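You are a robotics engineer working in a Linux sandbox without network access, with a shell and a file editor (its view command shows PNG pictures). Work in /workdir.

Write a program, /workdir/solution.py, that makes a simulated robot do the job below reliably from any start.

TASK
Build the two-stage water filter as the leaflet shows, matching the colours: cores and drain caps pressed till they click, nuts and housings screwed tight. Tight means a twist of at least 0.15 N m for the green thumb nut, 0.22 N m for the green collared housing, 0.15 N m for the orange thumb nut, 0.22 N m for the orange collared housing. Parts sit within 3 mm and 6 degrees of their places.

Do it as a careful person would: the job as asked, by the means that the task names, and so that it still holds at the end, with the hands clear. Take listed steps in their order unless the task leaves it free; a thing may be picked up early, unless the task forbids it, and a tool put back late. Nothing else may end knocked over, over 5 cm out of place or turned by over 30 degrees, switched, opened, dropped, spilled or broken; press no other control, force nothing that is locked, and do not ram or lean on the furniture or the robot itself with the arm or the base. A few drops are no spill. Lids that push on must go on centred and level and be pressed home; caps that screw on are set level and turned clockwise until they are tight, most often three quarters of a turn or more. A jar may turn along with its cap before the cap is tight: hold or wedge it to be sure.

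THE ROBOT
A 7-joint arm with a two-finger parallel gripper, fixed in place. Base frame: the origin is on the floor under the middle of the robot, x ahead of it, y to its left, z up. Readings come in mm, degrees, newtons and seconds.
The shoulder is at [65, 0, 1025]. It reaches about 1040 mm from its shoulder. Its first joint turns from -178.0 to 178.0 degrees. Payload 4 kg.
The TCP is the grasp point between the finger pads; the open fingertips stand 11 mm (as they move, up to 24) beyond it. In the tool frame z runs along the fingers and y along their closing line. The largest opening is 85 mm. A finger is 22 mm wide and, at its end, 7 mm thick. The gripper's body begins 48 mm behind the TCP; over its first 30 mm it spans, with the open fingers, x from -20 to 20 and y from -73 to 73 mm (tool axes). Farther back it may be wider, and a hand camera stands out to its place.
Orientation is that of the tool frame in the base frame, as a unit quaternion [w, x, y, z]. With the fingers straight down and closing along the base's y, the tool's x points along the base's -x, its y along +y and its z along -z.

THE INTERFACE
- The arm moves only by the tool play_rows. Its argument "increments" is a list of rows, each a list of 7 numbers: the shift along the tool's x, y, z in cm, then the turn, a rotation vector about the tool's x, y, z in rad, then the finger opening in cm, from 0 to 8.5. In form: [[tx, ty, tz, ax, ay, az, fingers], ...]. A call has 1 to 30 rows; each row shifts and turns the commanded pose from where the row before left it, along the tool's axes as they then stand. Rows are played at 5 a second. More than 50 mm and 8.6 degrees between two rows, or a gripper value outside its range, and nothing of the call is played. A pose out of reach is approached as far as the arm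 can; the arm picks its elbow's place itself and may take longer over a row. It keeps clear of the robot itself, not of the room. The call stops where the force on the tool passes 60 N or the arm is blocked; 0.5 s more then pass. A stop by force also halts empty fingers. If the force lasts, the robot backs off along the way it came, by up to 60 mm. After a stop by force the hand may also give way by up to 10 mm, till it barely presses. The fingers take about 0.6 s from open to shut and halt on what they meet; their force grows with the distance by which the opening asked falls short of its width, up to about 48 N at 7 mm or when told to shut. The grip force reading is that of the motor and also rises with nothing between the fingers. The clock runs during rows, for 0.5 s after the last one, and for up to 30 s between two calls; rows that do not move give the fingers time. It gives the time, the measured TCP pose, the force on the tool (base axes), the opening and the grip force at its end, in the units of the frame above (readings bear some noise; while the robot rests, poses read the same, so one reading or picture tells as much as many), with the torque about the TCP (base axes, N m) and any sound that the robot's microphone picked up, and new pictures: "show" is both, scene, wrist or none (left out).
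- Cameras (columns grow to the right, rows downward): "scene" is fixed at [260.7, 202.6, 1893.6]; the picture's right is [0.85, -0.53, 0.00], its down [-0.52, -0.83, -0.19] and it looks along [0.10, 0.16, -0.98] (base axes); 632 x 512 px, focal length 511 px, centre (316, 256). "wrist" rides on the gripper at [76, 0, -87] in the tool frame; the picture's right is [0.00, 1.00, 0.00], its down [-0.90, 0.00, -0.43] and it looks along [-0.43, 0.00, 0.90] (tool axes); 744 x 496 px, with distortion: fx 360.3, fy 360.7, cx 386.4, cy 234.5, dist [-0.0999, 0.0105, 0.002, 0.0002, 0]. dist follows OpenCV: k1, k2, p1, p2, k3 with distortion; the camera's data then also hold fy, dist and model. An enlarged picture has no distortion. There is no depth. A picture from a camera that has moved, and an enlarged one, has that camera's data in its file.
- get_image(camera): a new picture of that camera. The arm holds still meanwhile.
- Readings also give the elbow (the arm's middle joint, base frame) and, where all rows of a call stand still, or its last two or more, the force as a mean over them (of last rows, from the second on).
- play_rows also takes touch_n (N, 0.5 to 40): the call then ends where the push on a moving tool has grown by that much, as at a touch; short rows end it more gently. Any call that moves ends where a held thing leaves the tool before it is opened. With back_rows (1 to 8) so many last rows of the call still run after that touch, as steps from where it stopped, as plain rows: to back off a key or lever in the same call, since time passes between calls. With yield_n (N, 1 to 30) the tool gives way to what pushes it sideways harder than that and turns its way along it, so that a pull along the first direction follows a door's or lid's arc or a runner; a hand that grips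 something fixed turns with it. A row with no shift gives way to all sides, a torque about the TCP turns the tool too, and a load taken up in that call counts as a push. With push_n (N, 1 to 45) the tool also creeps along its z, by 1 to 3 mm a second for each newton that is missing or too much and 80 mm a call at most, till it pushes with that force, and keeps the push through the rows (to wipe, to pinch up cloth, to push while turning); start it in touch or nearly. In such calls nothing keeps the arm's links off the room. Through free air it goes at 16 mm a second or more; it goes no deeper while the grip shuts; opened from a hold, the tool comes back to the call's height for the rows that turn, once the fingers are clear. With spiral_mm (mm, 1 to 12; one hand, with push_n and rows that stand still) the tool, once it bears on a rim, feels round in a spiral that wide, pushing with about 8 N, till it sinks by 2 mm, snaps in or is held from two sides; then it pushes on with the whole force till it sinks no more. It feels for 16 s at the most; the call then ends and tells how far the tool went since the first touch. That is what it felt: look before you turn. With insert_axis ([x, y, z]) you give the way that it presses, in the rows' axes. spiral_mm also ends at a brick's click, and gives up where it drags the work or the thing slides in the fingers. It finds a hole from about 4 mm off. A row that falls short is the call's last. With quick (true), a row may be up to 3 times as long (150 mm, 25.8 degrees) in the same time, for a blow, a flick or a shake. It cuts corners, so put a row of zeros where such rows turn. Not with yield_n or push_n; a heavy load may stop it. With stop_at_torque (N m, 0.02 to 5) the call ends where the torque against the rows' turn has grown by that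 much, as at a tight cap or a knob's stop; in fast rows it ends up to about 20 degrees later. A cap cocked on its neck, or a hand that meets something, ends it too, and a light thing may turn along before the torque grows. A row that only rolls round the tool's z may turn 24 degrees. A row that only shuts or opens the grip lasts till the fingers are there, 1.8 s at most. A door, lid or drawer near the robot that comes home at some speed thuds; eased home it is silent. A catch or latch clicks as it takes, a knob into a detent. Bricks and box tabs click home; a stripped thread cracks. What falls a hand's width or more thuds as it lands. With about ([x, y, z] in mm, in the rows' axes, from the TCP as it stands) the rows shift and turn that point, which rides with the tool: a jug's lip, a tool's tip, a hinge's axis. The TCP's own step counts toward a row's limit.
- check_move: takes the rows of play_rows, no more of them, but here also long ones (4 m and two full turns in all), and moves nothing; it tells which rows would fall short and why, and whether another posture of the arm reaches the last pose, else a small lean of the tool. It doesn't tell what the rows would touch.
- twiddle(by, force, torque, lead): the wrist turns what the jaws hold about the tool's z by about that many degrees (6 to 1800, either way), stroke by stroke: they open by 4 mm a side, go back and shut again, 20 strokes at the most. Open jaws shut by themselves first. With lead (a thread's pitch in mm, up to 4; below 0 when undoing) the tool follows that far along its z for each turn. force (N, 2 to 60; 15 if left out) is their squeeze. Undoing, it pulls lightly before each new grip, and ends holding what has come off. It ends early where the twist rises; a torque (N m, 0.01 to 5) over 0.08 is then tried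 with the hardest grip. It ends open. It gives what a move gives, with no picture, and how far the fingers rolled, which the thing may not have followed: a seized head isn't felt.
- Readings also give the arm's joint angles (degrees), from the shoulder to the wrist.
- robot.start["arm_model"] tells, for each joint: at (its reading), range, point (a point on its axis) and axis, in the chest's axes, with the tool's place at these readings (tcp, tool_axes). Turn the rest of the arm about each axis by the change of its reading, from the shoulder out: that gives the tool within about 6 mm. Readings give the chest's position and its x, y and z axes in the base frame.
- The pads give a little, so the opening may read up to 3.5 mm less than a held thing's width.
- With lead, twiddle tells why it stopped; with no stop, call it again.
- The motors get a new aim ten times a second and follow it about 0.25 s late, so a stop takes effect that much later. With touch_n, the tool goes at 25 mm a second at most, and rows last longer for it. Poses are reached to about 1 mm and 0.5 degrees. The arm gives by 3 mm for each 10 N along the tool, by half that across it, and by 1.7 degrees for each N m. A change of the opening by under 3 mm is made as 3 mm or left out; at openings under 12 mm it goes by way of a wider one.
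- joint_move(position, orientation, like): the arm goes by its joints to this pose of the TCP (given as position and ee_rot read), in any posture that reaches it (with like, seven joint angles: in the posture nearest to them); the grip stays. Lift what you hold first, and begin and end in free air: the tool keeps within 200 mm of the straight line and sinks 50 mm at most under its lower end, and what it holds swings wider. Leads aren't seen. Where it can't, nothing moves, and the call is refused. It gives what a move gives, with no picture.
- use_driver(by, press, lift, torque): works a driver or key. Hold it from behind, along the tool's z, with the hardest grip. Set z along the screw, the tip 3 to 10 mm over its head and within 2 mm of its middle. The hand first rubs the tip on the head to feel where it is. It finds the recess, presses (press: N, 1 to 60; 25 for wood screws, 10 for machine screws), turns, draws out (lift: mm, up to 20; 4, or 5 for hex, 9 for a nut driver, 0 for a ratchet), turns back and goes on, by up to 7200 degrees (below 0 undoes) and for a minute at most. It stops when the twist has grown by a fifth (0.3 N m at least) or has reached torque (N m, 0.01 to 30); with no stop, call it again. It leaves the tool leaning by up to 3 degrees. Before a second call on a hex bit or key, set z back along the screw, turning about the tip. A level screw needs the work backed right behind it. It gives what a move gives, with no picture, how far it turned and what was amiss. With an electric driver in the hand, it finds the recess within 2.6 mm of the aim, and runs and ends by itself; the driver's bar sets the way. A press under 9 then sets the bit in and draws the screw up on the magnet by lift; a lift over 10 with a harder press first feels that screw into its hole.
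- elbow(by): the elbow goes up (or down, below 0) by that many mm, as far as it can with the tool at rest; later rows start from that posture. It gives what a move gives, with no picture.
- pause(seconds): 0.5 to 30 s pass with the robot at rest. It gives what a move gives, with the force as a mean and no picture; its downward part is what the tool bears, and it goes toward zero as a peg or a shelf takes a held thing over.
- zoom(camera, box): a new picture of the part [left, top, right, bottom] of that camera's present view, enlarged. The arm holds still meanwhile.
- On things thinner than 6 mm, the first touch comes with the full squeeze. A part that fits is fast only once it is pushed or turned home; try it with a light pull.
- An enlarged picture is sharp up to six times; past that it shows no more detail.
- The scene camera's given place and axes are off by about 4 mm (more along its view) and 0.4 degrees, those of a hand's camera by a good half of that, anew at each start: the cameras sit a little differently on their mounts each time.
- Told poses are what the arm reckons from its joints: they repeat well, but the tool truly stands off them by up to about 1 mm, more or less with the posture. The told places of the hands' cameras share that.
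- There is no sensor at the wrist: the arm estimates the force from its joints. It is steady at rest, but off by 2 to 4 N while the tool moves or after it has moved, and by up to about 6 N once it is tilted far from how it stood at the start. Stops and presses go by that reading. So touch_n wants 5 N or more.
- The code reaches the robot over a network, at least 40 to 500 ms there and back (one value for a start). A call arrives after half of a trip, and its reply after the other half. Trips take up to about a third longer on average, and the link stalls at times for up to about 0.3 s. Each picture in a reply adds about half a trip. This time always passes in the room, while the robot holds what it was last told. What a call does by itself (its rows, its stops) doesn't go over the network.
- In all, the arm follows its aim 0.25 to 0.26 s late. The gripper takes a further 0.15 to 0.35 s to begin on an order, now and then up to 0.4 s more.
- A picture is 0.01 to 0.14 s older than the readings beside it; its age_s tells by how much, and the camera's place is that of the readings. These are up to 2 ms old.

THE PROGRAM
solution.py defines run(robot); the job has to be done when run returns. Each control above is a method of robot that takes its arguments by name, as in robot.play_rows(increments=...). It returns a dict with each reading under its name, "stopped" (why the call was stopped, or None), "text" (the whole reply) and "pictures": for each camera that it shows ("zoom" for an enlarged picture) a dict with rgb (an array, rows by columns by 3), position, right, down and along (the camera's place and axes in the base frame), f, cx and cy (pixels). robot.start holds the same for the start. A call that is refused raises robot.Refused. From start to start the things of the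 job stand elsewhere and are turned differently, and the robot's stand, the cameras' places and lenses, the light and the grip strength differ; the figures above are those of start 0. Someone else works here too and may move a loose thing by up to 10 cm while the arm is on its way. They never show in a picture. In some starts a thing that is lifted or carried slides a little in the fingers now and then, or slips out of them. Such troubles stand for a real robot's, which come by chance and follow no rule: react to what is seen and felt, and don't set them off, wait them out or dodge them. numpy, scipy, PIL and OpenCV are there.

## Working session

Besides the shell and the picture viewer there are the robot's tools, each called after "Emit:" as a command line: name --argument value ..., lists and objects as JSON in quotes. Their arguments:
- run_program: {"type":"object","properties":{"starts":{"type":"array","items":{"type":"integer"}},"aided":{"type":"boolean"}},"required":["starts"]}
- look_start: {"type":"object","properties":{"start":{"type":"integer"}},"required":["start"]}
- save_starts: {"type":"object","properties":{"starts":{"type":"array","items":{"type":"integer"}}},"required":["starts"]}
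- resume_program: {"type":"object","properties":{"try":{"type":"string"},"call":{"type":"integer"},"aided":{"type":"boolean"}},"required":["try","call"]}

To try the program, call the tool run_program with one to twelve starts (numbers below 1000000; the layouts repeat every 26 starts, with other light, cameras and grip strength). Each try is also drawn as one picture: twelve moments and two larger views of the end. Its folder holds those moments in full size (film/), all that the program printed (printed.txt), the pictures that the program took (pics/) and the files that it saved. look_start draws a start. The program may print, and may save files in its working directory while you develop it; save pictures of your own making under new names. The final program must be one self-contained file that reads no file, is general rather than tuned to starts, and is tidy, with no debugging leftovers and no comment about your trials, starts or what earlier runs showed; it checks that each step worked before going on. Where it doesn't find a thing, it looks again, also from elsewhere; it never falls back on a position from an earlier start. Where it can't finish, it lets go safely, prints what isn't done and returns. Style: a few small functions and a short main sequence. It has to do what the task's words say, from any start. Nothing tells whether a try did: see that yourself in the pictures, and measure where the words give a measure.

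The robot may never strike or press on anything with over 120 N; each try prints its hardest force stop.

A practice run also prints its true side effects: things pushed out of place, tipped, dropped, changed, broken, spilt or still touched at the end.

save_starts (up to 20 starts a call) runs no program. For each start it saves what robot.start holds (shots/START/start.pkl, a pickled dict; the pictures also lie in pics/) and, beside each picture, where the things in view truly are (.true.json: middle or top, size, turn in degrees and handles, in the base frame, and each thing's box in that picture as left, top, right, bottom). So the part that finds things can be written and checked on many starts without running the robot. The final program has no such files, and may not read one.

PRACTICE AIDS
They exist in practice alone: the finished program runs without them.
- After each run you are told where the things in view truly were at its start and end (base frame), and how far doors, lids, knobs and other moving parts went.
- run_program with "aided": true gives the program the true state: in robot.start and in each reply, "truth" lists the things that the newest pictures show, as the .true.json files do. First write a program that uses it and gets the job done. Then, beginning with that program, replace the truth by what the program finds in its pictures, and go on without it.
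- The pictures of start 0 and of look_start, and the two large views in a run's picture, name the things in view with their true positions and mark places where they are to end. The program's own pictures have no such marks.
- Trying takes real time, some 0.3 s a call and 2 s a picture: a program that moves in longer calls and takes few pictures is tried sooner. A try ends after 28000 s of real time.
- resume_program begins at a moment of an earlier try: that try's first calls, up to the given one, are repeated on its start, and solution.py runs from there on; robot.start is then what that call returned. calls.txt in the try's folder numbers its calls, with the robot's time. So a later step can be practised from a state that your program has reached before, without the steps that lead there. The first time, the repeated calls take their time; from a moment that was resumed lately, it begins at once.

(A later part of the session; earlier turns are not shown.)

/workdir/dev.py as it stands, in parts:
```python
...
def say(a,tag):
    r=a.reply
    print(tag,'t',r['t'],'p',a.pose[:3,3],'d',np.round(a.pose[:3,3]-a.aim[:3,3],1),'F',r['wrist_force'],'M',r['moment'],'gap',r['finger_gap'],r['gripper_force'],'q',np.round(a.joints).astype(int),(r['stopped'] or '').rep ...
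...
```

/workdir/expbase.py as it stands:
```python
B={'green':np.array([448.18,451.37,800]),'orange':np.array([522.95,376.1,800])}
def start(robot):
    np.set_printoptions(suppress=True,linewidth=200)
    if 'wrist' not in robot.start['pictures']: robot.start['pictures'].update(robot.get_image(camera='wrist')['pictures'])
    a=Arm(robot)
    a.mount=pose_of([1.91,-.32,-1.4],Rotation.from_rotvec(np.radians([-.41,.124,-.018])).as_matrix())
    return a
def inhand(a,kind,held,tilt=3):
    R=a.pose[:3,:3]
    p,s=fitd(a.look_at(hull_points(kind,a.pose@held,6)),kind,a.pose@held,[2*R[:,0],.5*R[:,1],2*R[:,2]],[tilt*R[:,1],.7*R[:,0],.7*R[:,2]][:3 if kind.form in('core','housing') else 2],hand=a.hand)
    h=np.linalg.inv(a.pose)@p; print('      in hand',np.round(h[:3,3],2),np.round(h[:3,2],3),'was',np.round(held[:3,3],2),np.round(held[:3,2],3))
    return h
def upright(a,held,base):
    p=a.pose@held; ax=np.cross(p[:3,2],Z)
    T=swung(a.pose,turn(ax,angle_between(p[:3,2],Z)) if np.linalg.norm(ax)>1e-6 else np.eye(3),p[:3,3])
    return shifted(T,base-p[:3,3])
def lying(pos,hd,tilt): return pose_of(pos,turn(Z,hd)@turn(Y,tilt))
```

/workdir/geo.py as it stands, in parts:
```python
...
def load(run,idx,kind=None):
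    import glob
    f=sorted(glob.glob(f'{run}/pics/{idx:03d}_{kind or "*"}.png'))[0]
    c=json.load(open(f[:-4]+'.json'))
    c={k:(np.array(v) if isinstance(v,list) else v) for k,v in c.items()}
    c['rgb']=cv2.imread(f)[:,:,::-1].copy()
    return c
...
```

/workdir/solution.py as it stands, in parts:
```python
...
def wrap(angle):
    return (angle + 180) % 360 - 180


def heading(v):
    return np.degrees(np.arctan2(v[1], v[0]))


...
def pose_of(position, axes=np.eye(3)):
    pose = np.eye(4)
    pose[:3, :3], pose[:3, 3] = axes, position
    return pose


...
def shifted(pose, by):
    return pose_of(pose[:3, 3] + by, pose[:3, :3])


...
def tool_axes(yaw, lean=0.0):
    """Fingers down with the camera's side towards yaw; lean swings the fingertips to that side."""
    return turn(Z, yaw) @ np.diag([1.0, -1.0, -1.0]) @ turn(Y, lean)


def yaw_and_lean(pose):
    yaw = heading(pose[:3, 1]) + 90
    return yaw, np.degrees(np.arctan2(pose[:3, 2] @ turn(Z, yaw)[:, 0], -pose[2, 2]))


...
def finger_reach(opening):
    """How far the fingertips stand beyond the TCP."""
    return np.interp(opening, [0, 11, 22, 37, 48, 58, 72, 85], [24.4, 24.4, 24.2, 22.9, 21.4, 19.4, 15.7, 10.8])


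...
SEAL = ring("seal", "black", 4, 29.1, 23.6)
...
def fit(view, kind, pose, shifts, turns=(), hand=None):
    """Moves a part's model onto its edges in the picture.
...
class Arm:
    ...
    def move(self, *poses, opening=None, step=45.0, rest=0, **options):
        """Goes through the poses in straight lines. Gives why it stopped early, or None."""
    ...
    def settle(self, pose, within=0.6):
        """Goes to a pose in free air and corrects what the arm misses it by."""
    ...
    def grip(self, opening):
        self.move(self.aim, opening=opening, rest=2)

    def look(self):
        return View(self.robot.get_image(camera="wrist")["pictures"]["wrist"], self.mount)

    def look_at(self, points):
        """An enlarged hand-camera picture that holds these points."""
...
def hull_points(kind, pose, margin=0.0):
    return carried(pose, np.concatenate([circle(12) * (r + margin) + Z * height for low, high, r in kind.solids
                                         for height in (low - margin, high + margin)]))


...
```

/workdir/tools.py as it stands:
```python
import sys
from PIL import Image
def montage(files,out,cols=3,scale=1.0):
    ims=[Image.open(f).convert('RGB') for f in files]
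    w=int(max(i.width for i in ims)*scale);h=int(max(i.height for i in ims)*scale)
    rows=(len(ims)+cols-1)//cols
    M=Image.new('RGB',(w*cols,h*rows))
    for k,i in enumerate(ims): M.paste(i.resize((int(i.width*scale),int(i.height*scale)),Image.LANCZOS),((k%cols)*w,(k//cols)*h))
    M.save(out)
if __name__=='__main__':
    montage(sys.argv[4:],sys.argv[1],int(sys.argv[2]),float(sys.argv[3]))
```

View /tmp/m.png

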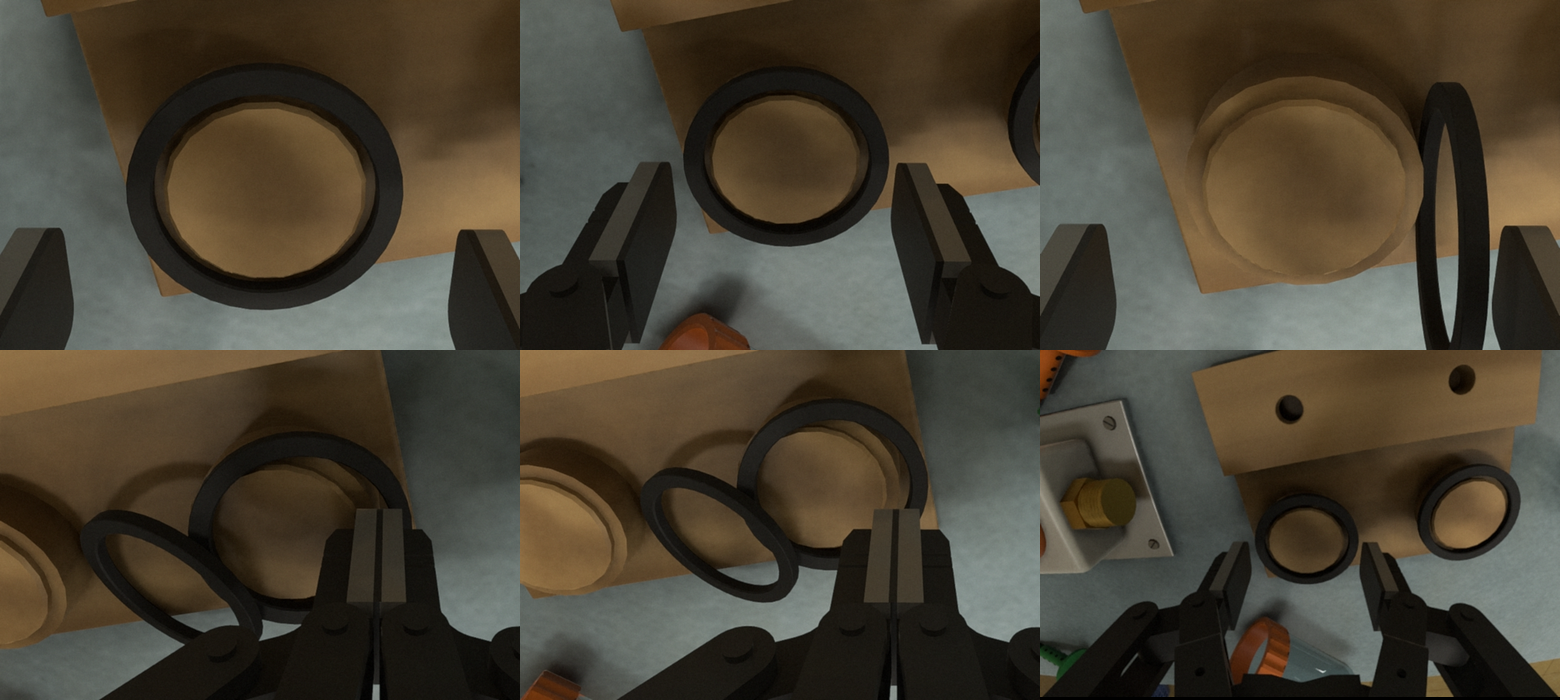

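```bash
cd /workdir && cat > exp.py <<'EOF'
def seals(robot):
    return [(t['centre'],t['tilt']) for t in robot.get_image(camera='wrist')['truth'] if 'seal' in t['name']]
def run(robot):
    a=start(robot)
    a.move(pose_of([400,400,950],tool_axes(160)))
    a.move(pose_of([500,300,900],tool_axes(40)))
    R=tool_axes(40)
    plans={0:((-9,55.5,25),(-9,54.5,25),(-9,53,25),(-9,50,25)),1:((-9,55,45),(-9,45,25),(-9,0,25))}
    for k,pos in enumerate((np.array([606,242.5,758.]),np.array([677.5,184.5,758]))):
      a.move(pose_of([*a.aim[:2,3],840],R),opening=68); a.move(pose_of([*pos[:2],840],R))
      for tz,g,step in plans[k]:
        print('==',tz,g,step)
        a.move(pose_of([*pos[:2],803],R),opening=68,rest=2)
        p,s=fit(a.look_at(hull_points(SEAL,pose_of(pos),6)),SEAL,pose_of(pos),[3*X,3*Y,.2*Z],hand=a.hand); pos=p[:3,3]
        if s<.8: print('lost',s); break
        T=pose_of(pos+Z*(19.4+tz),R); a.settle(T)
        a.grip(g); say(a,'grip')
        a.move(shifted(T,Z*25),step=step,rest=2); say(a,'lift')
        a.look_at(hull_points(SEAL,pose_of(pos+Z*12),12))
        S=seals(robot); print(S)
        if max(c[2] for c,_ in S)>766:
            a.move(shifted(T,Z*60),shifted(T,Z*25),rest=10); say(a,'shake'); print(seals(robot))
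            a.move(shifted(T,Z*8),step=4); print(seals(robot))
        a.grip(68)
EOF
cat src/*.py dev.py expbase.py exp.py > solution.py
```

```text
(no output)
```

Emit:
run_program --starts '[0]' --aided true

```text
start 0: the program ran to its end; ended at 83 s after 74 calls; force stops 0; side effects: none; picture: runs/011_start0/film.png
truly, at the start (base frame, mm): housing seal middle [605.0, 243.0, 760.0], turned -39.0 degrees; white felt pad middle [243.0, 544.0, 745.0], turned 120.0 degrees; black carbon disc middle [223.0, 736.0, 745.0], turned -144.0 degrees; white felt pad middle [219.0, 644.0, 745.0], turned 17.0 degrees; black carbon disc middle [186.0, 502.0, 745.0], turned 137.0 degrees; white felt pad middle [255.0, 398.0, 745.0], turned -39.0 degrees; housing seal middle [677.0, 185.0, 760.0], turned -39.0 degrees; yellow strainer disc middle [70.0, 609.0, 744.0], turned -139.0 degrees; blue softener ring middle [88.0, 697.0, 746.0], turned 117.0 degrees; blue softener ring middle [319.0, 726.0, 746.0], turned -118.0 degrees; blue softener ring middle [390.0, 567.0, 746.0], turned -130.0 degrees; yellow strainer disc middle [427.0, 620.0, 744.0], turned -119.0 degrees; green core tube middle [338.0, 336.0, 752.0], turned 160.0 degrees; green thumb nut middle [471.0, 536.0, 745.0], turned -48.0 degrees; green collared housing middle [787.0, 122.0, 768.0], turned -3.0 degrees; red drain cap middle [768.0, 353.0, 747.0], turned -109.0 degrees
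truly, at the end (base frame, mm): housing seal middle [614.0, 255.0, 757.0], turned -35.0 degrees; white felt pad middle [243.0, 544.0, 745.0], turned 120.0 degrees; black carbon disc middle [223.0, 736.0, 745.0], turned -144.0 degrees; white felt pad middle [219.0, 644.0, 745.0], turned 17.0 degrees; black carbon disc middle [186.0, 502.0, 745.0], turned 137.0 degrees; white felt pad middle [255.0, 398.0, 745.0], turned -39.0 degrees; housing seal middle [673.0, 196.0, 760.0], turned -28.0 degrees; yellow strainer disc middle [70.0, 609.0, 744.0], turned -139.0 degrees; blue softener ring middle [88.0, 697.0, 746.0], turned 117.0 degrees; blue softener ring middle [319.0, 726.0, 746.0], turned -118.0 degrees; blue softener ring middle [390.0, 567.0, 746.0], turned -130.0 degrees; yellow strainer disc middle [427.0, 620.0, 744.0], turned -119.0 degrees; green core tube middle [338.0, 336.0, 752.0], turned 160.0 degrees; green thumb nut middle [471.0, 536.0, 745.0], turned -48.0 degrees; green collared housing middle [787.0, 122.0, 768.0], turned -3.0 degrees; red drain cap middle [768.0, 353.0, 747.0], turned -109.0 degrees
5, -0.04] gap 52.8 0.1 q [ 40  56  33  72 -31  61  36] stopped in row 3: the held thing left the tool; the commanded pose is now the measured one []
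[([605.0, 242.0, 760.0], 0), ([677.0, 185.0, 760.0], 0)]
== -9 50 25
grip t 40.3 p [605.  242.2 768.5] d [-0.5 -0.1  0.1] F [-0.9, -0.2, -0.2] M [0.09, -0.21, 0.03] gap 56.4 28.4 q [ 39  58  31  72 -31  58  36]  []
lift t 41.5 p [605.7 241.9 794.3] d [0. 0. 0.] F [0.4, -0.3, 0.1] M [0.02, -0.2, 0.11] gap 60.0 0.1 q [ 39  55  32  72 -30  60  36] stopped in row 3: the held thing left the tool; the commanded pose is now the measured one []
[([605.0, 241.0, 760.0], 0), ([677.0, 187.0, 761.0], 3)]
== -9 55 45
grip t 54.4 p [677.9 186.8 768.7] d [0.3 0.  0.1] F [-0.8, 0.1, -0.4] M [-0.03, -0.09, -0.07] gap 56.8 5.8 q [ 29  64  30  57 -30  66  39]  []
lift t 55.3 p [677.8 187.  793.9] d [0. 0. 0.] F [-0.6, 0.4, -0.5] M [0.05, -0.17, 0.0] gap 55.7 0.9 q [ 29  62  31  56 -29  69  38] stopped in row 3: the held thing left the tool; the commanded pose is now the measured one []
[([606.0, 241.0, 760.0], 0), ([677.0, 187.0, 779.0], 6)]
shake t 58.7 p [677.2 186.9 793.9] d [-0.4  0.1  0.3] F [-0.5, 0.4, -1.6] M [-0.04, -0.19, 0.06] gap 54.7 0.2 q [ 29  61  30  57 -28  68  38]  []
[([606.0, 241.0, 760.0], 0), ([677.0, 186.0, 760.0], 0)]
[([606.0, 241.0, 760.0], 0), ([677.0, 186.0, 760.0], 0)]
== -9 45 25
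grip t 67.4 p [677.9 185.8 768. ] d [ 0.  -0.4 -0.4] F [-1.1, 0.2, -0.1] M [-0.05, -0.42, 0.04] gap 56.8 48.1 q [ 28  63  29  58 -28  65  38]  []
lift t 69.1 p [677.6 186.7 793.5] d [0. 0. 0.] F [0.0, -1.2, -0.8] M [0.21, -0.18, 0.0] gap 43.1 0.0 q [ 28  61  29  57 -27  67  38] stopped in row 3: the held thing left the tool; the commanded pose is now the measured one []
[([613.0, 246.0, 760.0], 20), ([679.0, 187.0, 761.0], 6)]
== -9 0 25
grip t 75.7 p [681.1 186.3 768.9] d [ 0.1 -0.   0.5] F [-1.2, -0.3, -1.0] M [0.17, -0.18, 0.13] gap 56.8 47.5 q [ 28  63  28  57 -27  65  38]  []
lift t 77.4 p [680.7 186.9 793.1] d [-0.3  0.6 -0.3] F [-1.4, 0.1, -2.1] M [-0.13, -0.44, -0.03] gap 50.7 46.6 q [ 28  61  28  56 -26  68  37]  []
[([619.0, 245.0, 760.0], 26), ([676.0, 184.0, 775.0], 3)]
shake t 78.7 p [680.3 186.3 802. ] d [0. 0. 0.] F [-1.1, -0.9, -0.8] M [0.06, -0.39, -0.02] gap 0.0 38.0 q [ 28  61  28  56 -26  69  37] stopped in row 1: the held thing left the tool; the commanded pose is now the measured one []
[([618.0, 244.0, 757.0], 24), ([683.0, 181.0, 757.0], 27)]
[([618.0, 244.0, 757.0], 24), ([684.0, 180.0, 757.0], 26)]
```

```bash
cd /workdir; cut -c1-200 runs/011_start0/printed.txt; ls runs/011_start0/pics | grep zoom.png
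```

```text
== -9 55.5 25
grip t 16.0 p [606.1 242.7 768.6] d [0.1 0.2 0.2] F [-0.5, 0.2, 0.1] M [0.01, -0.1, 0.01] gap 56.8 4.4 q [ 40  58  33  72 -32  59  37]  []
lift t 17.3 p [605.8 242.5 793.6] d [-0.2 -0.   0.2] F [-0.9, -0.6, -0.9] M [0.08, -0.34, 0.04] gap 55.3 0.1 q [ 40  56  34  72 -32  62  37]  []
[([605.0, 242.0, 760.0], 0), ([677.0, 185.0, 760.0], 0)]
== -9 54.5 25
grip t 23.9 p [605.6 241.8 768.3] d [-0.2 -0.1 -0.1] F [-0.4, -0.3, -1.8] M [0.19, -0.26, 0.13] gap 56.4 8.5 q [ 40  58  33  72 -33  59  38]  []
lift t 25.1 p [605.2 241.8 793.8] d [0. 0. 0.] F [-0.9, 0.3, -0.1] M [0.02, -0.3, 0.09] gap 54.0 0.0 q [ 40  56  34  72 -31  61  37] stopped in row 3: the held thing left the tool; the commanded pose 
[([605.0, 242.0, 760.0], 0), ([677.0, 185.0, 760.0], 0)]
== -9 53 25
grip t 31.8 p [605.5 241.3 768.3] d [ 0.2 -0.4 -0.2] F [-0.2, 0.1, 0.0] M [0.04, -0.24, 0.05] gap 56.4 14.0 q [ 39  58  32  73 -32  58  37]  []
lift t 33.2 p [605.  241.7 793.6] d [0. 0. 0.] F [-1.3, 0.2, -1.1] M [0.12, -0.35, -0.04] gap 52.8 0.1 q [ 40  56  33  72 -31  61  36] stopped in row 3: the held thing left the tool; the commanded pos
[([605.0, 242.0, 760.0], 0), ([677.0, 185.0, 760.0], 0)]
== -9 50 25
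grip t 40.3 p [605.  242.2 768.5] d [-0.5 -0.1  0.1] F [-0.9, -0.2, -0.2] M [0.09, -0.21, 0.03] gap 56.4 28.4 q [ 39  58  31  72 -31  58  36]  []
lift t 41.5 p [605.7 241.9 794.3] d [0. 0. 0.] F [0.4, -0.3, 0.1] M [0.02, -0.2, 0.11] gap 60.0 0.1 q [ 39  55  32  72 -30  60  36] stopped in row 3: the held thing left the tool; the commanded pose i
[([605.0, 241.0, 760.0], 0), ([677.0, 187.0, 761.0], 3)]
== -9 55 45
grip t 54.4 p [677.9 186.8 768.7] d [0.3 0.  0.1] F [-0.8, 0.1, -0.4] M [-0.03, -0.09, -0.07] gap 56.8 5.8 q [ 29  64  30  57 -30  66  39]  []
lift t 55.3 p [677.8 187.  793.9] d [0. 0. 0.] F [-0.6, 0.4, -0.5] M [0.05, -0.17, 0.0] gap 55.7 0.9 q [ 29  62  31  56 -29  69  38] stopped in row 3: the held thing left the tool; the commanded pose 
[([606.0, 241.0, 760.0], 0), ([677.0, 187.0, 779.0], 6)]
shake t 58.7 p [677.2 186.9 793.9] d [-0.4  0.1  0.3] F [-0.5, 0.4, -1.6] M [-0.04, -0.19, 0.06] gap 54.7 0.2 q [ 29  61  30  57 -28  68  38]  []
[([606.0, 241.0, 760.0], 0), ([677.0, 186.0, 760.0], 0)]
[([606.0, 241.0, 760.0], 0), ([677.0, 186.0, 760.0], 0)]
== -9 45 25
grip t 67.4 p [677.9 185.8 768. ] d [ 0.  -0.4 -0.4] F [-1.1, 0.2, -0.1] M [-0.05, -0.42, 0.04] gap 56.8 48.1 q [ 28  63  29  58 -28  65  38]  []
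lift t 69.1 p [677.6 186.7 793.5] d [0. 0. 0.] F [0.0, -1.2, -0.8] M [0.21, -0.18, 0.0] gap 43.1 0.0 q [ 28  61  29  57 -27  67  38] stopped in row 3: the held thing left the tool; the commanded pose 
[([613.0, 246.0, 760.0], 20), ([679.0, 187.0, 761.0], 6)]
== -9 0 25
grip t 75.7 p [681.1 186.3 768.9] d [ 0.1 -0.   0.5] F [-1.2, -0.3, -1.0] M [0.17, -0.18, 0.13] gap 56.8 47.5 q [ 28  63  28  57 -27  65  38]  []
lift t 77.4 p [680.7 186.9 793.1] d [-0.3  0.6 -0.3] F [-1.4, 0.1, -2.1] M [-0.13, -0.44, -0.03] gap 50.7 46.6 q [ 28  61  28  56 -26  68  37]  []
[([619.0, 245.0, 760.0], 26), ([676.0, 184.0, 775.0], 3)]
shake t 78.7 p [680.3 186.3 802. ] d [0. 0. 0.] F [-1.1, -0.9, -0.8] M [0.06, -0.39, -0.02] gap 0.0 38.0 q [ 28  61  28  56 -26  69  37] stopped in row 1: the held thing left the tool; the commanded p
[([618.0, 244.0, 757.0], 24), ([683.0, 181.0, 757.0], 27)]
[([618.0, 244.0, 757.0], 24), ([684.0, 180.0, 757.0], 26)]
007_zoom.png
013_zoom.png
018_zoom.png
023_zoom.png
027_zoom.png
032_zoom.png
036_zoom.png
041_zoom.png
048_zoom.png
057_zoom.png
066_zoom.png
071_zoom.png
076_zoom.png
081_zoom.png
```

```bash
cd /workdir && P=runs/011_start0/pics; python3 tools.py /tmp/m.png 3 0.7 $P/041_zoom.png $P/057_zoom.png $P/071_zoom.png $P/076_zoom.png $P/081_zoom.png $P/032_zoom.png; sed -n 28,75p runs/011_start0/calls.txt | tr '\n' ';'
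```

```text
28 33.5 s get_image;29 35.2 s play_rows;30 36.5 s play_rows;31 36.6 s zoom;32 38.2 s play_rows;33 40.3 s play_rows;34 41.5 s play_rows;35 41.6 s zoom;36 41.8 s get_image;37 43.5 s play_rows;38 44.5 s play_rows;39 46.0 s play_rows;40 47.2 s play_rows;41 47.3 s zoom;42 48.9 s play_rows;43 50.0 s play_rows;44 51.0 s play_rows;45 52.0 s play_rows;46 54.4 s play_rows;47 55.3 s play_rows;48 55.4 s zoom;49 55.6 s get_image;50 58.7 s play_rows;51 58.8 s get_image;52 60.5 s play_rows;53 60.7 s get_image;54 62.8 s play_rows;55 64.0 s play_rows;56 64.2 s zoom;57 65.7 s play_rows;58 67.4 s play_rows;59 69.1 s play_rows;60 69.2 s zoom;61 69.4 s get_image;62 71.1 s play_rows;63 72.3 s play_rows;64 72.5 s zoom;65 74.1 s play_rows;66 75.7 s play_rows;67 77.4 s play_rows;68 77.6 s zoom;69 77.8 s get_image;70 78.7 s play_rows;71 78.8 s get_image;72 80.9 s play_rows;73 81.0 s get_image;74 83.3 s play_rows;
```

View /tmp/m.png

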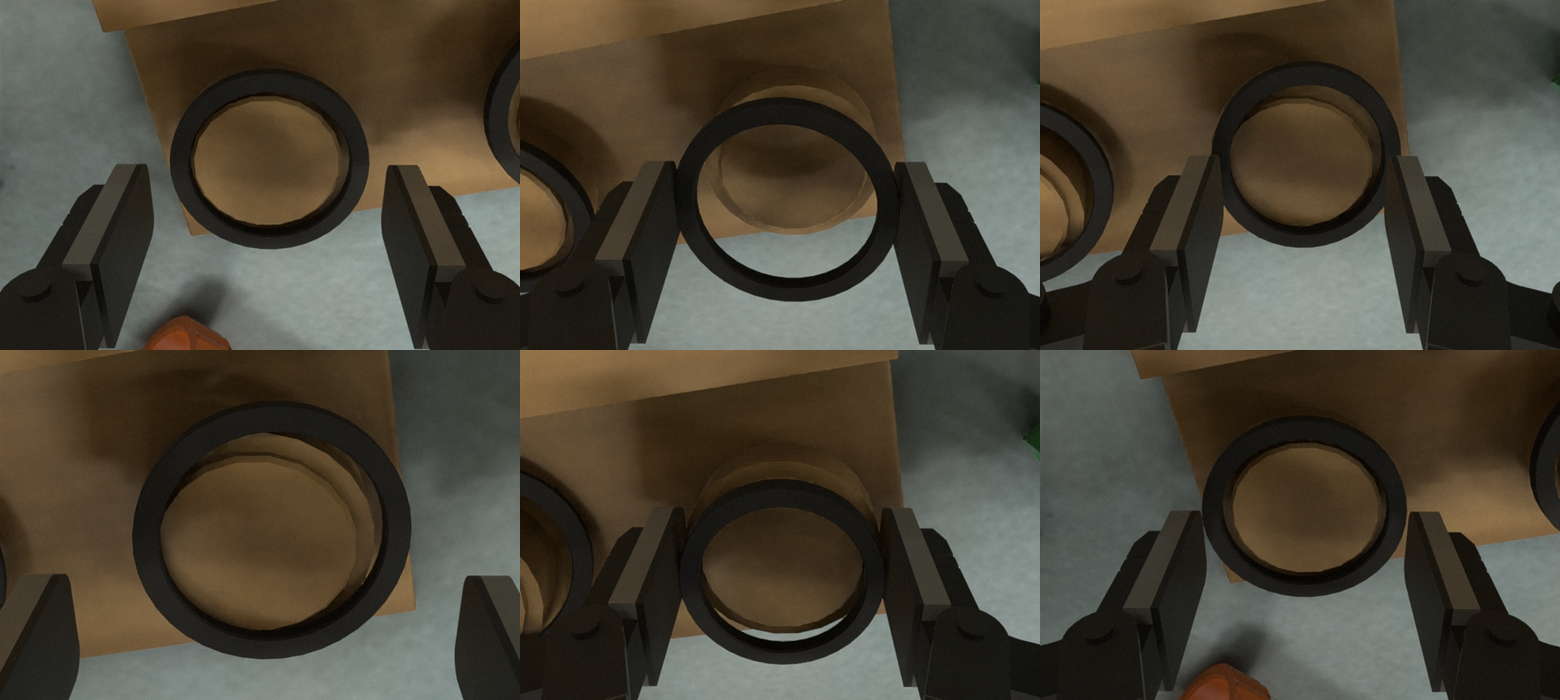

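```bash
cd /workdir && python3 - <<'EOF'
import json,pickle
for s in range(13):
    T=json.load(open(f'shots/{s}/pics/000_scene.true.json'))['things']
    st=pickle.load(open(f'shots/{s}/start.pkl','rb'))
    print(s,[t['centre'] for t in T if 'seal' in t['name']],st['position'])
EOF
cat > exp.py <<'EOF'
def seals(robot):
    return [(t['centre'],t['tilt']) for t in robot.get_image(camera='wrist')['truth'] if 'seal' in t['name']]
def run(robot):
    a=start(robot); a.mount=np.eye(4)
    S=[np.array(t['centre']) for t in robot.start['truth'] if 'seal' in t['name']]
    az=heading(S[0]); yaw=heading(S[1]-S[0])+90
    if abs(wrap(yaw-az))>90: yaw+=180
    R=tool_axes(yaw)
    y0,_=yaw_and_lean(a.pose); az0=heading(a.pose[:3,3])
    d=wrap(yaw-az)-wrap(y0-az0)+wrap(az-az0)
    mid=(a.pose[:3,3]+S[0])/2; mid[:2]*=max(1,480/np.hypot(*mid[:2])); mid[2]=1000
    a.move(pose_of(mid,tool_axes(y0+d/2)),pose_of([*S[0][:2],900],R))
    plans={0:((-9,55,25),(-9,53,25)),1:((-9,0,25),)}
    for k,pos in enumerate(S):
      pos=pos-2*Z
      a.move(pose_of([*a.aim[:2,3],pos[2]+80],R),opening=68); a.move(pose_of(pos+80*Z,R))
      for tz,g,step in plans[k]:
        print('==',tz,g,step)
        a.move(pose_of(pos+45*Z,R),opening=68,rest=2)
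        T=pose_of(pos+Z*(19.4+tz),R); a.settle(T)
        a.grip(g); say(a,'grip')
        a.move(shifted(T,Z*25),step=step,rest=2); say(a,'lift')
        a.look_at(hull_points(SEAL,pose_of(pos+Z*12),12))
        Q=seals(robot); print(Q)
        if max(c[2] for c,_ in Q)>pos[2]+8:
            a.move(shifted(T,Z*60),shifted(T,Z*25),rest=10); say(a,'shake'); print(seals(robot))
            a.look_at(hull_points(SEAL,pose_of(pos+Z*12),12))
            a.move(shifted(T,Z*8),step=4); print(seals(robot))
        a.grip(68)
EOF
cat src/*.py dev.py expbase.py exp.py > solution.py
```

```text
0 [[605.0, 243.0, 760.0], [677.0, 185.0, 760.0]] [101.1, 448.3, 1028.7]
1 [[557.0, 153.0, 760.0], [619.0, 85.0, 760.0]] [475.9, 90.6, 1072.0]
2 [[589.0, 184.0, 760.0], [651.0, 116.0, 760.0]] [478.8, 256.5, 1002.4]
3 [[607.0, 219.0, 760.0], [670.0, 152.0, 760.0]] [451.8, 86.3, 1058.7]
4 [[405.0, 245.0, 760.0], [459.0, 170.0, 760.0]] [231.6, 397.2, 1050.6]
5 [[457.0, 93.0, 760.0], [454.0, 1.0, 760.0]] [415.8, 195.4, 1096.2]
6 [[535.0, 228.0, 760.0], [599.0, 162.0, 760.0]] [400.1, 319.3, 1008.5]
7 [[471.0, 253.0, 760.0], [540.0, 193.0, 760.0]] [451.5, 78.4, 1078.6]
8 [[506.0, 331.0, 760.0], [571.0, 266.0, 760.0]] [182.7, 439.8, 1065.7]
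9 [[511.0, 253.0, 760.0], [576.0, 188.0, 760.0]] [443.2, 159.8, 1014.8]
10 [[481.0, 20.0, 760.0], [472.0, -71.0, 760.0]] [457.2, 98.4, 1062.6]
11 [[420.0, 311.0, 760.0], [483.0, 243.0, 760.0]] [432.8, 64.8, 1067.4]
12 [[687.0, 259.0, 760.0], [720.0, 173.0, 760.0]] [501.1, 55.3, 1022.8]
```

Emit:
run_program --starts '[2,7]' --aided true

```text
start 2: the program ran to its end; ended at 38 s after 31 calls; force stops 0; side effects: none; picture: runs/012_start2/film.png
truly, at the start (base frame, mm): housing seal middle [589.0, 184.0, 760.0], turned -47.0 degrees; white felt pad middle [331.0, 375.0, 745.0], turned 19.0 degrees; black carbon disc middle [124.0, 575.0, 745.0], turned 8.0 degrees; white felt pad middle [514.0, 476.0, 745.0], turned 43.0 degrees; black carbon disc middle [245.0, 515.0, 745.0], turned -147.0 degrees; white felt pad middle [225.0, 594.0, 745.0], turned -173.0 degrees; housing seal middle [651.0, 116.0, 760.0], turned -47.0 degrees; yellow strainer disc middle [228.0, 421.0, 744.0], turned -138.0 degrees; blue softener ring middle [87.0, 638.0, 746.0], turned 106.0 degrees; blue softener ring middle [350.0, 554.0, 746.0], turned -21.0 degrees; blue softener ring middle [183.0, 494.0, 746.0], turned 144.0 degrees; yellow strainer disc middle [440.0, 541.0, 744.0], turned 4.0 degrees; green core tube middle [444.0, 181.0, 752.0], turned -129.0 degrees; green thumb nut middle [544.0, 104.0, 745.0], turned -151.0 degrees; green collared housing middle [760.0, 253.0, 768.0], turned 29.0 degrees; red drain cap middle [671.0, 40.0, 747.0], turned -125.0 degrees
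truly, at the end (base frame, mm): housing seal middle [590.0, 184.0, 763.0], turned -47.0 degrees; white felt pad middle [331.0, 375.0, 745.0], turned 19.0 degrees; black carbon disc middle [124.0, 575.0, 745.0], turned 8.0 degrees; white felt pad middle [514.0, 476.0, 745.0], turned 43.0 degrees; black carbon disc middle [245.0, 515.0, 745.0], turned -147.0 degrees; white felt pad middle [225.0, 594.0, 745.0], turned -173.0 degrees; housing seal middle [599.0, 91.0, 742.0], turned 56.0 degrees; yellow strainer disc middle [228.0, 421.0, 744.0], turned -138.0 degrees; blue softener ring middle [87.0, 638.0, 746.0], turned 106.0 degrees; blue softener ring middle [350.0, 554.0, 746.0], turned -21.0 degrees; blue softener ring middle [183.0, 494.0, 746.0], turned 144.0 degrees; yellow strainer disc middle [440.0, 541.0, 744.0], turned 4.0 degrees; green core tube middle [444.0, 181.0, 752.0], turned -129.0 degrees; green thumb nut middle [544.0, 104.0, 745.0], turned -151.0 degrees; green collared housing middle [760.0, 253.0, 768.0], turned 29.0 degrees; red drain cap middle [671.0, 40.0, 747.0], turned -125.0 degrees
== -9 55 25
grip t 10.7 p [588.7 183.8 768.2] d [-0.3 -0.2 -0.2] F [0.6, 0.3, 0.2] M [-0.08, 0.07, -0.01] gap 57.6 9.0 q [ 25  51  10  82 -10  48  31]  []
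lift t 11.9 p [588.3 183.4 793.1] d [0. 0. 0.] F [0.6, 0.0, -1.1] M [-0.1, 0.12, -0.04] gap 55.2 0.0 q [ 25  49  10  81 -10  51  31] stopped in row 3: the held thing left the tool; the commanded pose is now the measured one []
[([589.0, 183.0, 760.0], 0), ([651.0, 116.0, 760.0], 0)]
== -9 53 25
grip t 18.3 p [588.8 183.7 768.8] d [-0.2 -0.3  0.4] F [-0.1, -0.2, 1.8] M [-0.07, 0.03, 0.02] gap 57.6 22.8 q [ 24  51  10  82 -10  48  31]  []
lift t 19.1 p [588.8 183.7 792.5] d [0. 0. 0.] F [1.4, -0.1, 0.6] M [-0.06, 0.2, -0.04] gap 52.0 0.7 q [25 49 10 81 -9 51 30] stopped in row 2: the held thing left the tool; the commanded pose is now the measured one []
[([589.0, 183.0, 760.0], 0), ([651.0, 116.0, 760.0], 0)]
== -9 0 25
grip t 28.5 p [651.1 116.2 768.5] d [0.1 0.2 0.1] F [0.5, -0.4, 1.1] M [-0.04, 0.1, 0.0] gap 57.6 47.4 q [15 56  9 70 -9 54 37]  []
lift t 30.2 p [651.  115.6 793.1] d [ 0.  -0.4 -0.3] F [0.2, 0.3, -1.5] M [-0.21, 0.0, -0.05] gap 50.8 45.5 q [15 54  9 69 -8 58 37]  []
[([591.0, 184.0, 781.0], 13), ([599.0, 91.0, 742.0], 180)]
shake t 33.6 p [651.1 116.  793.5] d [0.1 0.  0.1] F [0.6, 0.7, -0.7] M [-0.26, 0.12, 0.04] gap 50.8 45.2 q [ 16  54  10  69 -10  58  38]  []
[([591.0, 185.0, 782.0], 12), ([599.0, 91.0, 742.0], 180)]
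[([590.0, 184.0, 766.0], 4), ([599.0, 91.0, 742.0], 180)]

start 7: the program ran to its end; ended at 42 s after 34 calls; force stops 0; side effects: none; picture: runs/012_start7/film.png
truly, at the start (base frame, mm): housing seal middle [471.0, 253.0, 760.0], turned -41.0 degrees; white felt pad middle [16.0, 734.0, 745.0], turned 47.0 degrees; black carbon disc middle [48.0, 613.0, 745.0], turned -4.0 degrees; white felt pad middle [119.0, 583.0, 745.0], turned -11.0 degrees; black carbon disc middle [204.0, 801.0, 745.0], turned -98.0 degrees; white felt pad middle [277.0, 509.0, 745.0], turned 101.0 degrees; housing seal middle [540.0, 193.0, 760.0], turned -41.0 degrees; yellow strainer disc middle [240.0, 587.0, 744.0], turned 147.0 degrees; blue softener ring middle [361.0, 235.0, 746.0], turned -117.0 degrees; blue softener ring middle [187.0, 336.0, 746.0], turned -120.0 degrees; blue softener ring middle [344.0, 742.0, 746.0], turned 5.0 degrees; yellow strainer disc middle [173.0, 646.0, 744.0], turned 159.0 degrees; green core tube middle [742.0, 252.0, 753.0], turned 42.0 degrees; green thumb nut middle [256.0, 295.0, 745.0], turned 179.0 degrees; green collared housing middle [638.0, 141.0, 768.0], turned 141.0 degrees; red drain cap middle [151.0, 524.0, 747.0], turned -15.0 degrees
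truly, at the end (base frame, mm): housing seal middle [473.0, 256.0, 760.0], turned -42.0 degrees; white felt pad middle [16.0, 734.0, 745.0], turned 47.0 degrees; black carbon disc middle [48.0, 613.0, 745.0], turned -4.0 degrees; white felt pad middle [119.0, 583.0, 745.0], turned -11.0 degrees; black carbon disc middle [204.0, 801.0, 745.0], turned -98.0 degrees; white felt pad middle [277.0, 509.0, 745.0], turned 101.0 degrees; housing seal middle [574.0, 304.0, 755.0], turned -72.0 degrees; yellow strainer disc middle [240.0, 587.0, 744.0], turned 147.0 degrees; blue softener ring middle [361.0, 235.0, 746.0], turned -117.0 degrees; blue softener ring middle [187.0, 336.0, 746.0], turned -120.0 degrees; blue softener ring middle [344.0, 742.0, 746.0], turned 5.0 degrees; yellow strainer disc middle [173.0, 646.0, 744.0], turned 159.0 degrees; green core tube middle [742.0, 252.0, 753.0], turned 42.0 degrees; green thumb nut middle [256.0, 295.0, 745.0], turned 179.0 degrees; green collared housing middle [638.0, 141.0, 768.0], turned 141.0 degrees; red drain cap middle [151.0, 524.0, 747.0], turned -15.0 degrees
== -9 55 25
grip t 13.5 p [470.6 253.6 768.8] d [-0.4  0.6  0.4] F [1.6, 0.5, -0.3] M [-0.14, 0.26, 0.12] gap 57.6 9.2 q [ 19  46 -20  98  22  39  -2]  []
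lift t 14.4 p [470.6 253.9 793.5] d [0. 0. 0.] F [1.8, 0.4, 0.2] M [-0.08, 0.33, -0.13] gap 56.0 1.6 q [ 18  43 -21  98  21  43  -1] stopped in row 3: the held thing left the tool; the commanded pose is now the measured one []
[([471.0, 254.0, 760.0], 0), ([540.0, 193.0, 760.0], 0)]
== -9 53 25
grip t 21.0 p [470.8 252.9 768.6] d [-0.2 -0.1  0.2] F [0.5, -0.8, 3.1] M [0.25, 0.03, -0.07] gap 58.0 19.9 q [ 19  46 -20  98  22  39  -1]  []
lift t 21.8 p [471.1 253.8 794. ] d [0. 0. 0.] F [0.3, 0.5, 0.9] M [-0.02, -0.11, -0.04] gap 52.8 0.2 q [ 18  43 -21  98  21  43   0] stopped in row 2: the held thing left the tool; the commanded pose is now the measured one []
[([471.0, 254.0, 762.0], 2), ([540.0, 193.0, 760.0], 0)]
== -9 0 25
grip t 31.9 p [539.7 193.1 768.2] d [-0.3  0.1 -0.2] F [0.6, 0.6, 2.6] M [0.05, 0.32, -0.12] gap 57.6 50.6 q [ 10  49 -20  91  22  44  10]  []
lift t 33.7 p [539.9 192.9 793.2] d [-0.1 -0.1 -0.2] F [1.6, -0.8, -0.4] M [0.06, 0.24, -0.1] gap 50.8 47.6 q [  9  47 -21  90  20  47  11]  []
[([474.0, 257.0, 780.0], 13), ([573.0, 304.0, 755.0], 154)]
shake t 37.4 p [539.9 193.3 793.1] d [-0.1  0.3 -0.3] F [0.6, -0.9, 1.6] M [0.06, 0.24, -0.2] gap 50.8 47.1 q [ 10  47 -20  90  20  47  11]  []
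[([474.0, 258.0, 780.0], 12), ([573.0, 304.0, 756.0], 151)]
[([474.0, 257.0, 764.0], 2), ([574.0, 305.0, 755.0], 152)]
```

```bash
cd /workdir && for r in runs/012_* runs/013_*; do echo $r; cut -c1-190 $r/printed.txt; done
```

```text
runs/012_start2
== -9 55 25
grip t 10.7 p [588.7 183.8 768.2] d [-0.3 -0.2 -0.2] F [0.6, 0.3, 0.2] M [-0.08, 0.07, -0.01] gap 57.6 9.0 q [ 25  51  10  82 -10  48  31]  []
lift t 11.9 p [588.3 183.4 793.1] d [0. 0. 0.] F [0.6, 0.0, -1.1] M [-0.1, 0.12, -0.04] gap 55.2 0.0 q [ 25  49  10  81 -10  51  31] stopped in row 3: the held thing left the tool; the comma
[([589.0, 183.0, 760.0], 0), ([651.0, 116.0, 760.0], 0)]
== -9 53 25
grip t 18.3 p [588.8 183.7 768.8] d [-0.2 -0.3  0.4] F [-0.1, -0.2, 1.8] M [-0.07, 0.03, 0.02] gap 57.6 22.8 q [ 24  51  10  82 -10  48  31]  []
lift t 19.1 p [588.8 183.7 792.5] d [0. 0. 0.] F [1.4, -0.1, 0.6] M [-0.06, 0.2, -0.04] gap 52.0 0.7 q [25 49 10 81 -9 51 30] stopped in row 2: the held thing left the tool; the commanded po
[([589.0, 183.0, 760.0], 0), ([651.0, 116.0, 760.0], 0)]
== -9 0 25
grip t 28.5 p [651.1 116.2 768.5] d [0.1 0.2 0.1] F [0.5, -0.4, 1.1] M [-0.04, 0.1, 0.0] gap 57.6 47.4 q [15 56  9 70 -9 54 37]  []
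lift t 30.2 p [651.  115.6 793.1] d [ 0.  -0.4 -0.3] F [0.2, 0.3, -1.5] M [-0.21, 0.0, -0.05] gap 50.8 45.5 q [15 54  9 69 -8 58 37]  []
[([591.0, 184.0, 781.0], 13), ([599.0, 91.0, 742.0], 180)]
shake t 33.6 p [651.1 116.  793.5] d [0.1 0.  0.1] F [0.6, 0.7, -0.7] M [-0.26, 0.12, 0.04] gap 50.8 45.2 q [ 16  54  10  69 -10  58  38]  []
[([591.0, 185.0, 782.0], 12), ([599.0, 91.0, 742.0], 180)]
[([590.0, 184.0, 766.0], 4), ([599.0, 91.0, 742.0], 180)]
runs/012_start7
== -9 55 25
grip t 13.5 p [470.6 253.6 768.8] d [-0.4  0.6  0.4] F [1.6, 0.5, -0.3] M [-0.14, 0.26, 0.12] gap 57.6 9.2 q [ 19  46 -20  98  22  39  -2]  []
lift t 14.4 p [470.6 253.9 793.5] d [0. 0. 0.] F [1.8, 0.4, 0.2] M [-0.08, 0.33, -0.13] gap 56.0 1.6 q [ 18  43 -21  98  21  43  -1] stopped in row 3: the held thing left the tool; the comma
[([471.0, 254.0, 760.0], 0), ([540.0, 193.0, 760.0], 0)]
== -9 53 25
grip t 21.0 p [470.8 252.9 768.6] d [-0.2 -0.1  0.2] F [0.5, -0.8, 3.1] M [0.25, 0.03, -0.07] gap 58.0 19.9 q [ 19  46 -20  98  22  39  -1]  []
lift t 21.8 p [471.1 253.8 794. ] d [0. 0. 0.] F [0.3, 0.5, 0.9] M [-0.02, -0.11, -0.04] gap 52.8 0.2 q [ 18  43 -21  98  21  43   0] stopped in row 2: the held thing left the tool; the comm
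[([471.0, 254.0, 762.0], 2), ([540.0, 193.0, 760.0], 0)]
== -9 0 25
grip t 31.9 p [539.7 193.1 768.2] d [-0.3  0.1 -0.2] F [0.6, 0.6, 2.6] M [0.05, 0.32, -0.12] gap 57.6 50.6 q [ 10  49 -20  91  22  44  10]  []
lift t 33.7 p [539.9 192.9 793.2] d [-0.1 -0.1 -0.2] F [1.6, -0.8, -0.4] M [0.06, 0.24, -0.1] gap 50.8 47.6 q [  9  47 -21  90  20  47  11]  []
[([474.0, 257.0, 780.0], 13), ([573.0, 304.0, 755.0], 154)]
shake t 37.4 p [539.9 193.3 793.1] d [-0.1  0.3 -0.3] F [0.6, -0.9, 1.6] M [0.06, 0.24, -0.2] gap 50.8 47.1 q [ 10  47 -20  90  20  47  11]  []
[([474.0, 258.0, 780.0], 12), ([573.0, 304.0, 756.0], 151)]
[([474.0, 257.0, 764.0], 2), ([574.0, 305.0, 755.0], 152)]
runs/013_*cut: 'runs/013_*/printed.txt': No such file or directory
```

```bash
cd /workdir && grep -n -i -E "white|grip|lift" runs/008_start0/printed.txt | cut -c1-170 | head -20; tail -3 runs/012_start2/calls.txt
cat > exp.py <<'EOF'
def seals(robot):
    return [(t['centre'],t['tilt']) for t in robot.get_image(camera='wrist')['truth'] if 'seal' in t['name']]
def run(robot):
    a=start(robot); a.mount=np.eye(4)
    R=a.pose[:3,:3]; R=tool_axes(yaw_and_lean(a.pose)[0])
    a.move(shifted(a.pose,60*Z),opening=68)
    pos=np.array([599,91,740.])
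    a.move(pose_of(pos+100*Z,R)); a.look()
    for g in (55,53,50,45):
        print('==',g)
        a.move(pose_of(pos+45*Z,R),opening=66,rest=2)
        pos=np.array([c for c,_ in seals(robot) if c[2]<750][0])*[1,1,0]+740*Z
        T=pose_of(pos+Z*(finger_reach(g)+.8),R); a.settle(T)
        a.grip(g); say(a,'grip'); a.grip(g); say(a,'grip')
        a.look_at(hull_points(SEAL,pose_of(pos),12))
        a.move(shifted(T,Z*20),step=5,rest=2); say(a,'lift')
        a.look_at(hull_points(SEAL,pose_of(pos+Z*20),12))
        Q=seals(robot); print(Q)
        if any(c[2]>746 and np.hypot(*(c-pos)[:2])<15 for c,_ in Q):
            a.move(shifted(T,Z*60),shifted(T,Z*20),rest=10); say(a,'shake'); print(seals(robot))
            a.move(shifted(T,Z*2),step=4); print(seals(robot))
        a.grip(66)
    a.move(pose_of(pos+45*Z,R),opening=66,rest=2)
    pos=np.array([c for c,_ in seals(robot) if c[2]<750][0])*[1,1,0]+740*Z
    c=pos-R[:,1]*25
    a.move(pose_of(c+45*Z,R),opening=20,rest=2); T=pose_of(c+25.2*Z,R); a.settle(T); say(a,'down')
    a.grip(0); say(a,'pinch'); a.look_at(hull_points(SEAL,pose_of(pos),12))
    a.move(shifted(T,Z*20),step=5,rest=2); say(a,'lift'); print(seals(robot))
    a.look_at(hull_points(SEAL,pose_of(pos+20*Z),12))
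    a.move(shifted(T,Z*80),shifted(T,Z*20),rest=10); say(a,'shake'); print(seals(robot))
    a.look_at(hull_points(SEAL,pose_of(pos+20*Z),12))
EOF
cat src/*.py dev.py expbase.py exp.py > solution.py
```

```text
14:gripper_force: 7.4
23:grip t 125.8 p [606.7 242.4 773.5] d [0.3 0.4 0.2] F [-1.3, -0.3, -0.9] M [-0.06, -0.45, 0.05] gap 56.4 46.8 q [ 38  57  30  72 -30  59  36]  []
24:lift t 126.9 p [606.8 241.7 804.2] d [0. 0. 0.] F [-0.4, -1.5, -0.7] M [0.18, -0.04, 0.06] gap 45.6 0.0 q [ 38  55  30  71 -28  62  35] stopped in row 4: the held thin
36:grip t 156.7 p [676.4 184.4 775.1] d [0.1 0.2 0. ] F [-1.2, -0.1, -1.5] M [0.07, -0.34, 0.02] gap 56.8 47.7 q [ 28  62  28  58 -27  66  38]  []
37:lift t 157.8 p [675.7 183.6 804.7] d [0. 0. 0.] F [-0.1, -0.5, -0.4] M [0.08, -0.21, 0.03] gap 27.9 2.9 q [ 28  60  28  57 -26  68  37] stopped in row 4: the held thin
48:   fit 10 white disc [256.   397.67 740.51] [0. 0. 1.] moved [ 1.   -0.33  0.51] share 1.00 0.06s
49:grip t 180.8 p [256.5 397.8 765.9] d [0.5 0.1 0.9] F [-0.7, -0.5, 1.9] M [0.05, -0.35, -0.01] gap 27.9 46.0 q [ 75  42  18 107 -22  34  16]  []
50:lift t 182.4 p [256.1 398.  794.6] d [ 0.1  0.3 -0.4] F [-1.4, -0.9, 0.1] M [0.23, -0.51, -0.11] gap 27.9 46.4 q [ 78  39  21 107 -22  38  16]  []
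51:   fit 11 white disc [254.62 397.5  768.3 ] [0.019 0.043 0.999] moved [-0.98 -0.37 -0.91] share 0.59 0.04s
54:   fit 12 white disc [447.15 451.79 893.52] [-0.018 -0.007  1.   ] moved [0.26 0.63 0.02] share 0.53 0.04s
59:   fit 13 white disc [448.45 451.25 805.9 ] [0. 0. 1.] moved [ 0.27 -0.12  2.9 ] share 0.84 0.06s
60:   TRUE white felt pad [243.0, 544.0, 745.0] 120.0 0 [740.0, 750.0]
61:   TRUE white felt pad [219.0, 644.0, 745.0] 17.0 0 [740.0, 750.0]
62:   TRUE white felt pad [447.0, 451.0, 808.0] -60.0 0 [803.0, 813.0]
64:grip t 203.7 p [187.5 501.8 765. ] d [0.  0.  0.1] F [-0.9, -0.1, -1.6] M [0.04, -0.33, -0.01] gap 35.1 47.6 q [ 88  48  20  92 -22  44   1]  []
65:lift t 205.3 p [187.5 501.8 794.9] d [0. 0. 0.] F [-0.9, 0.2, -0.5] M [0.1, -0.22, -0.06] gap 35.1 47.4 q [ 88  46  21  91 -20  48   0]  []
77:   fit 18 white disc [244.69 544.49 740.33] [0. 0. 1.] moved [1.69 0.49 0.33] share 0.98 0.06s
78:grip t 232.1 p [244.6 544.9 766. ] d [-0.1  0.4  1.2] F [-1.1, -0.2, 2.0] M [0.03, -0.13, 0.12] gap 28.3 47.8 q [ 81  54  20  78 -21  51   4]  []
79:lift t 233.7 p [244.4 544.7 794.7] d [-0.3  0.2 -0.1] F [-0.2, -0.2, -1.8] M [0.07, -0.17, -0.05] gap 28.3 47.1 q [ 82  51  20  78 -20  54   3]  []
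80:   fit 19 white disc [243.08 544.1  767.05] [-0.017 -0.024  1.   ] moved [-1.41 -0.19 -1.99] share 0.59 0.04s
29 35.7 s play_rows
30 35.8 s get_image
31 37.5 s play_rows
```

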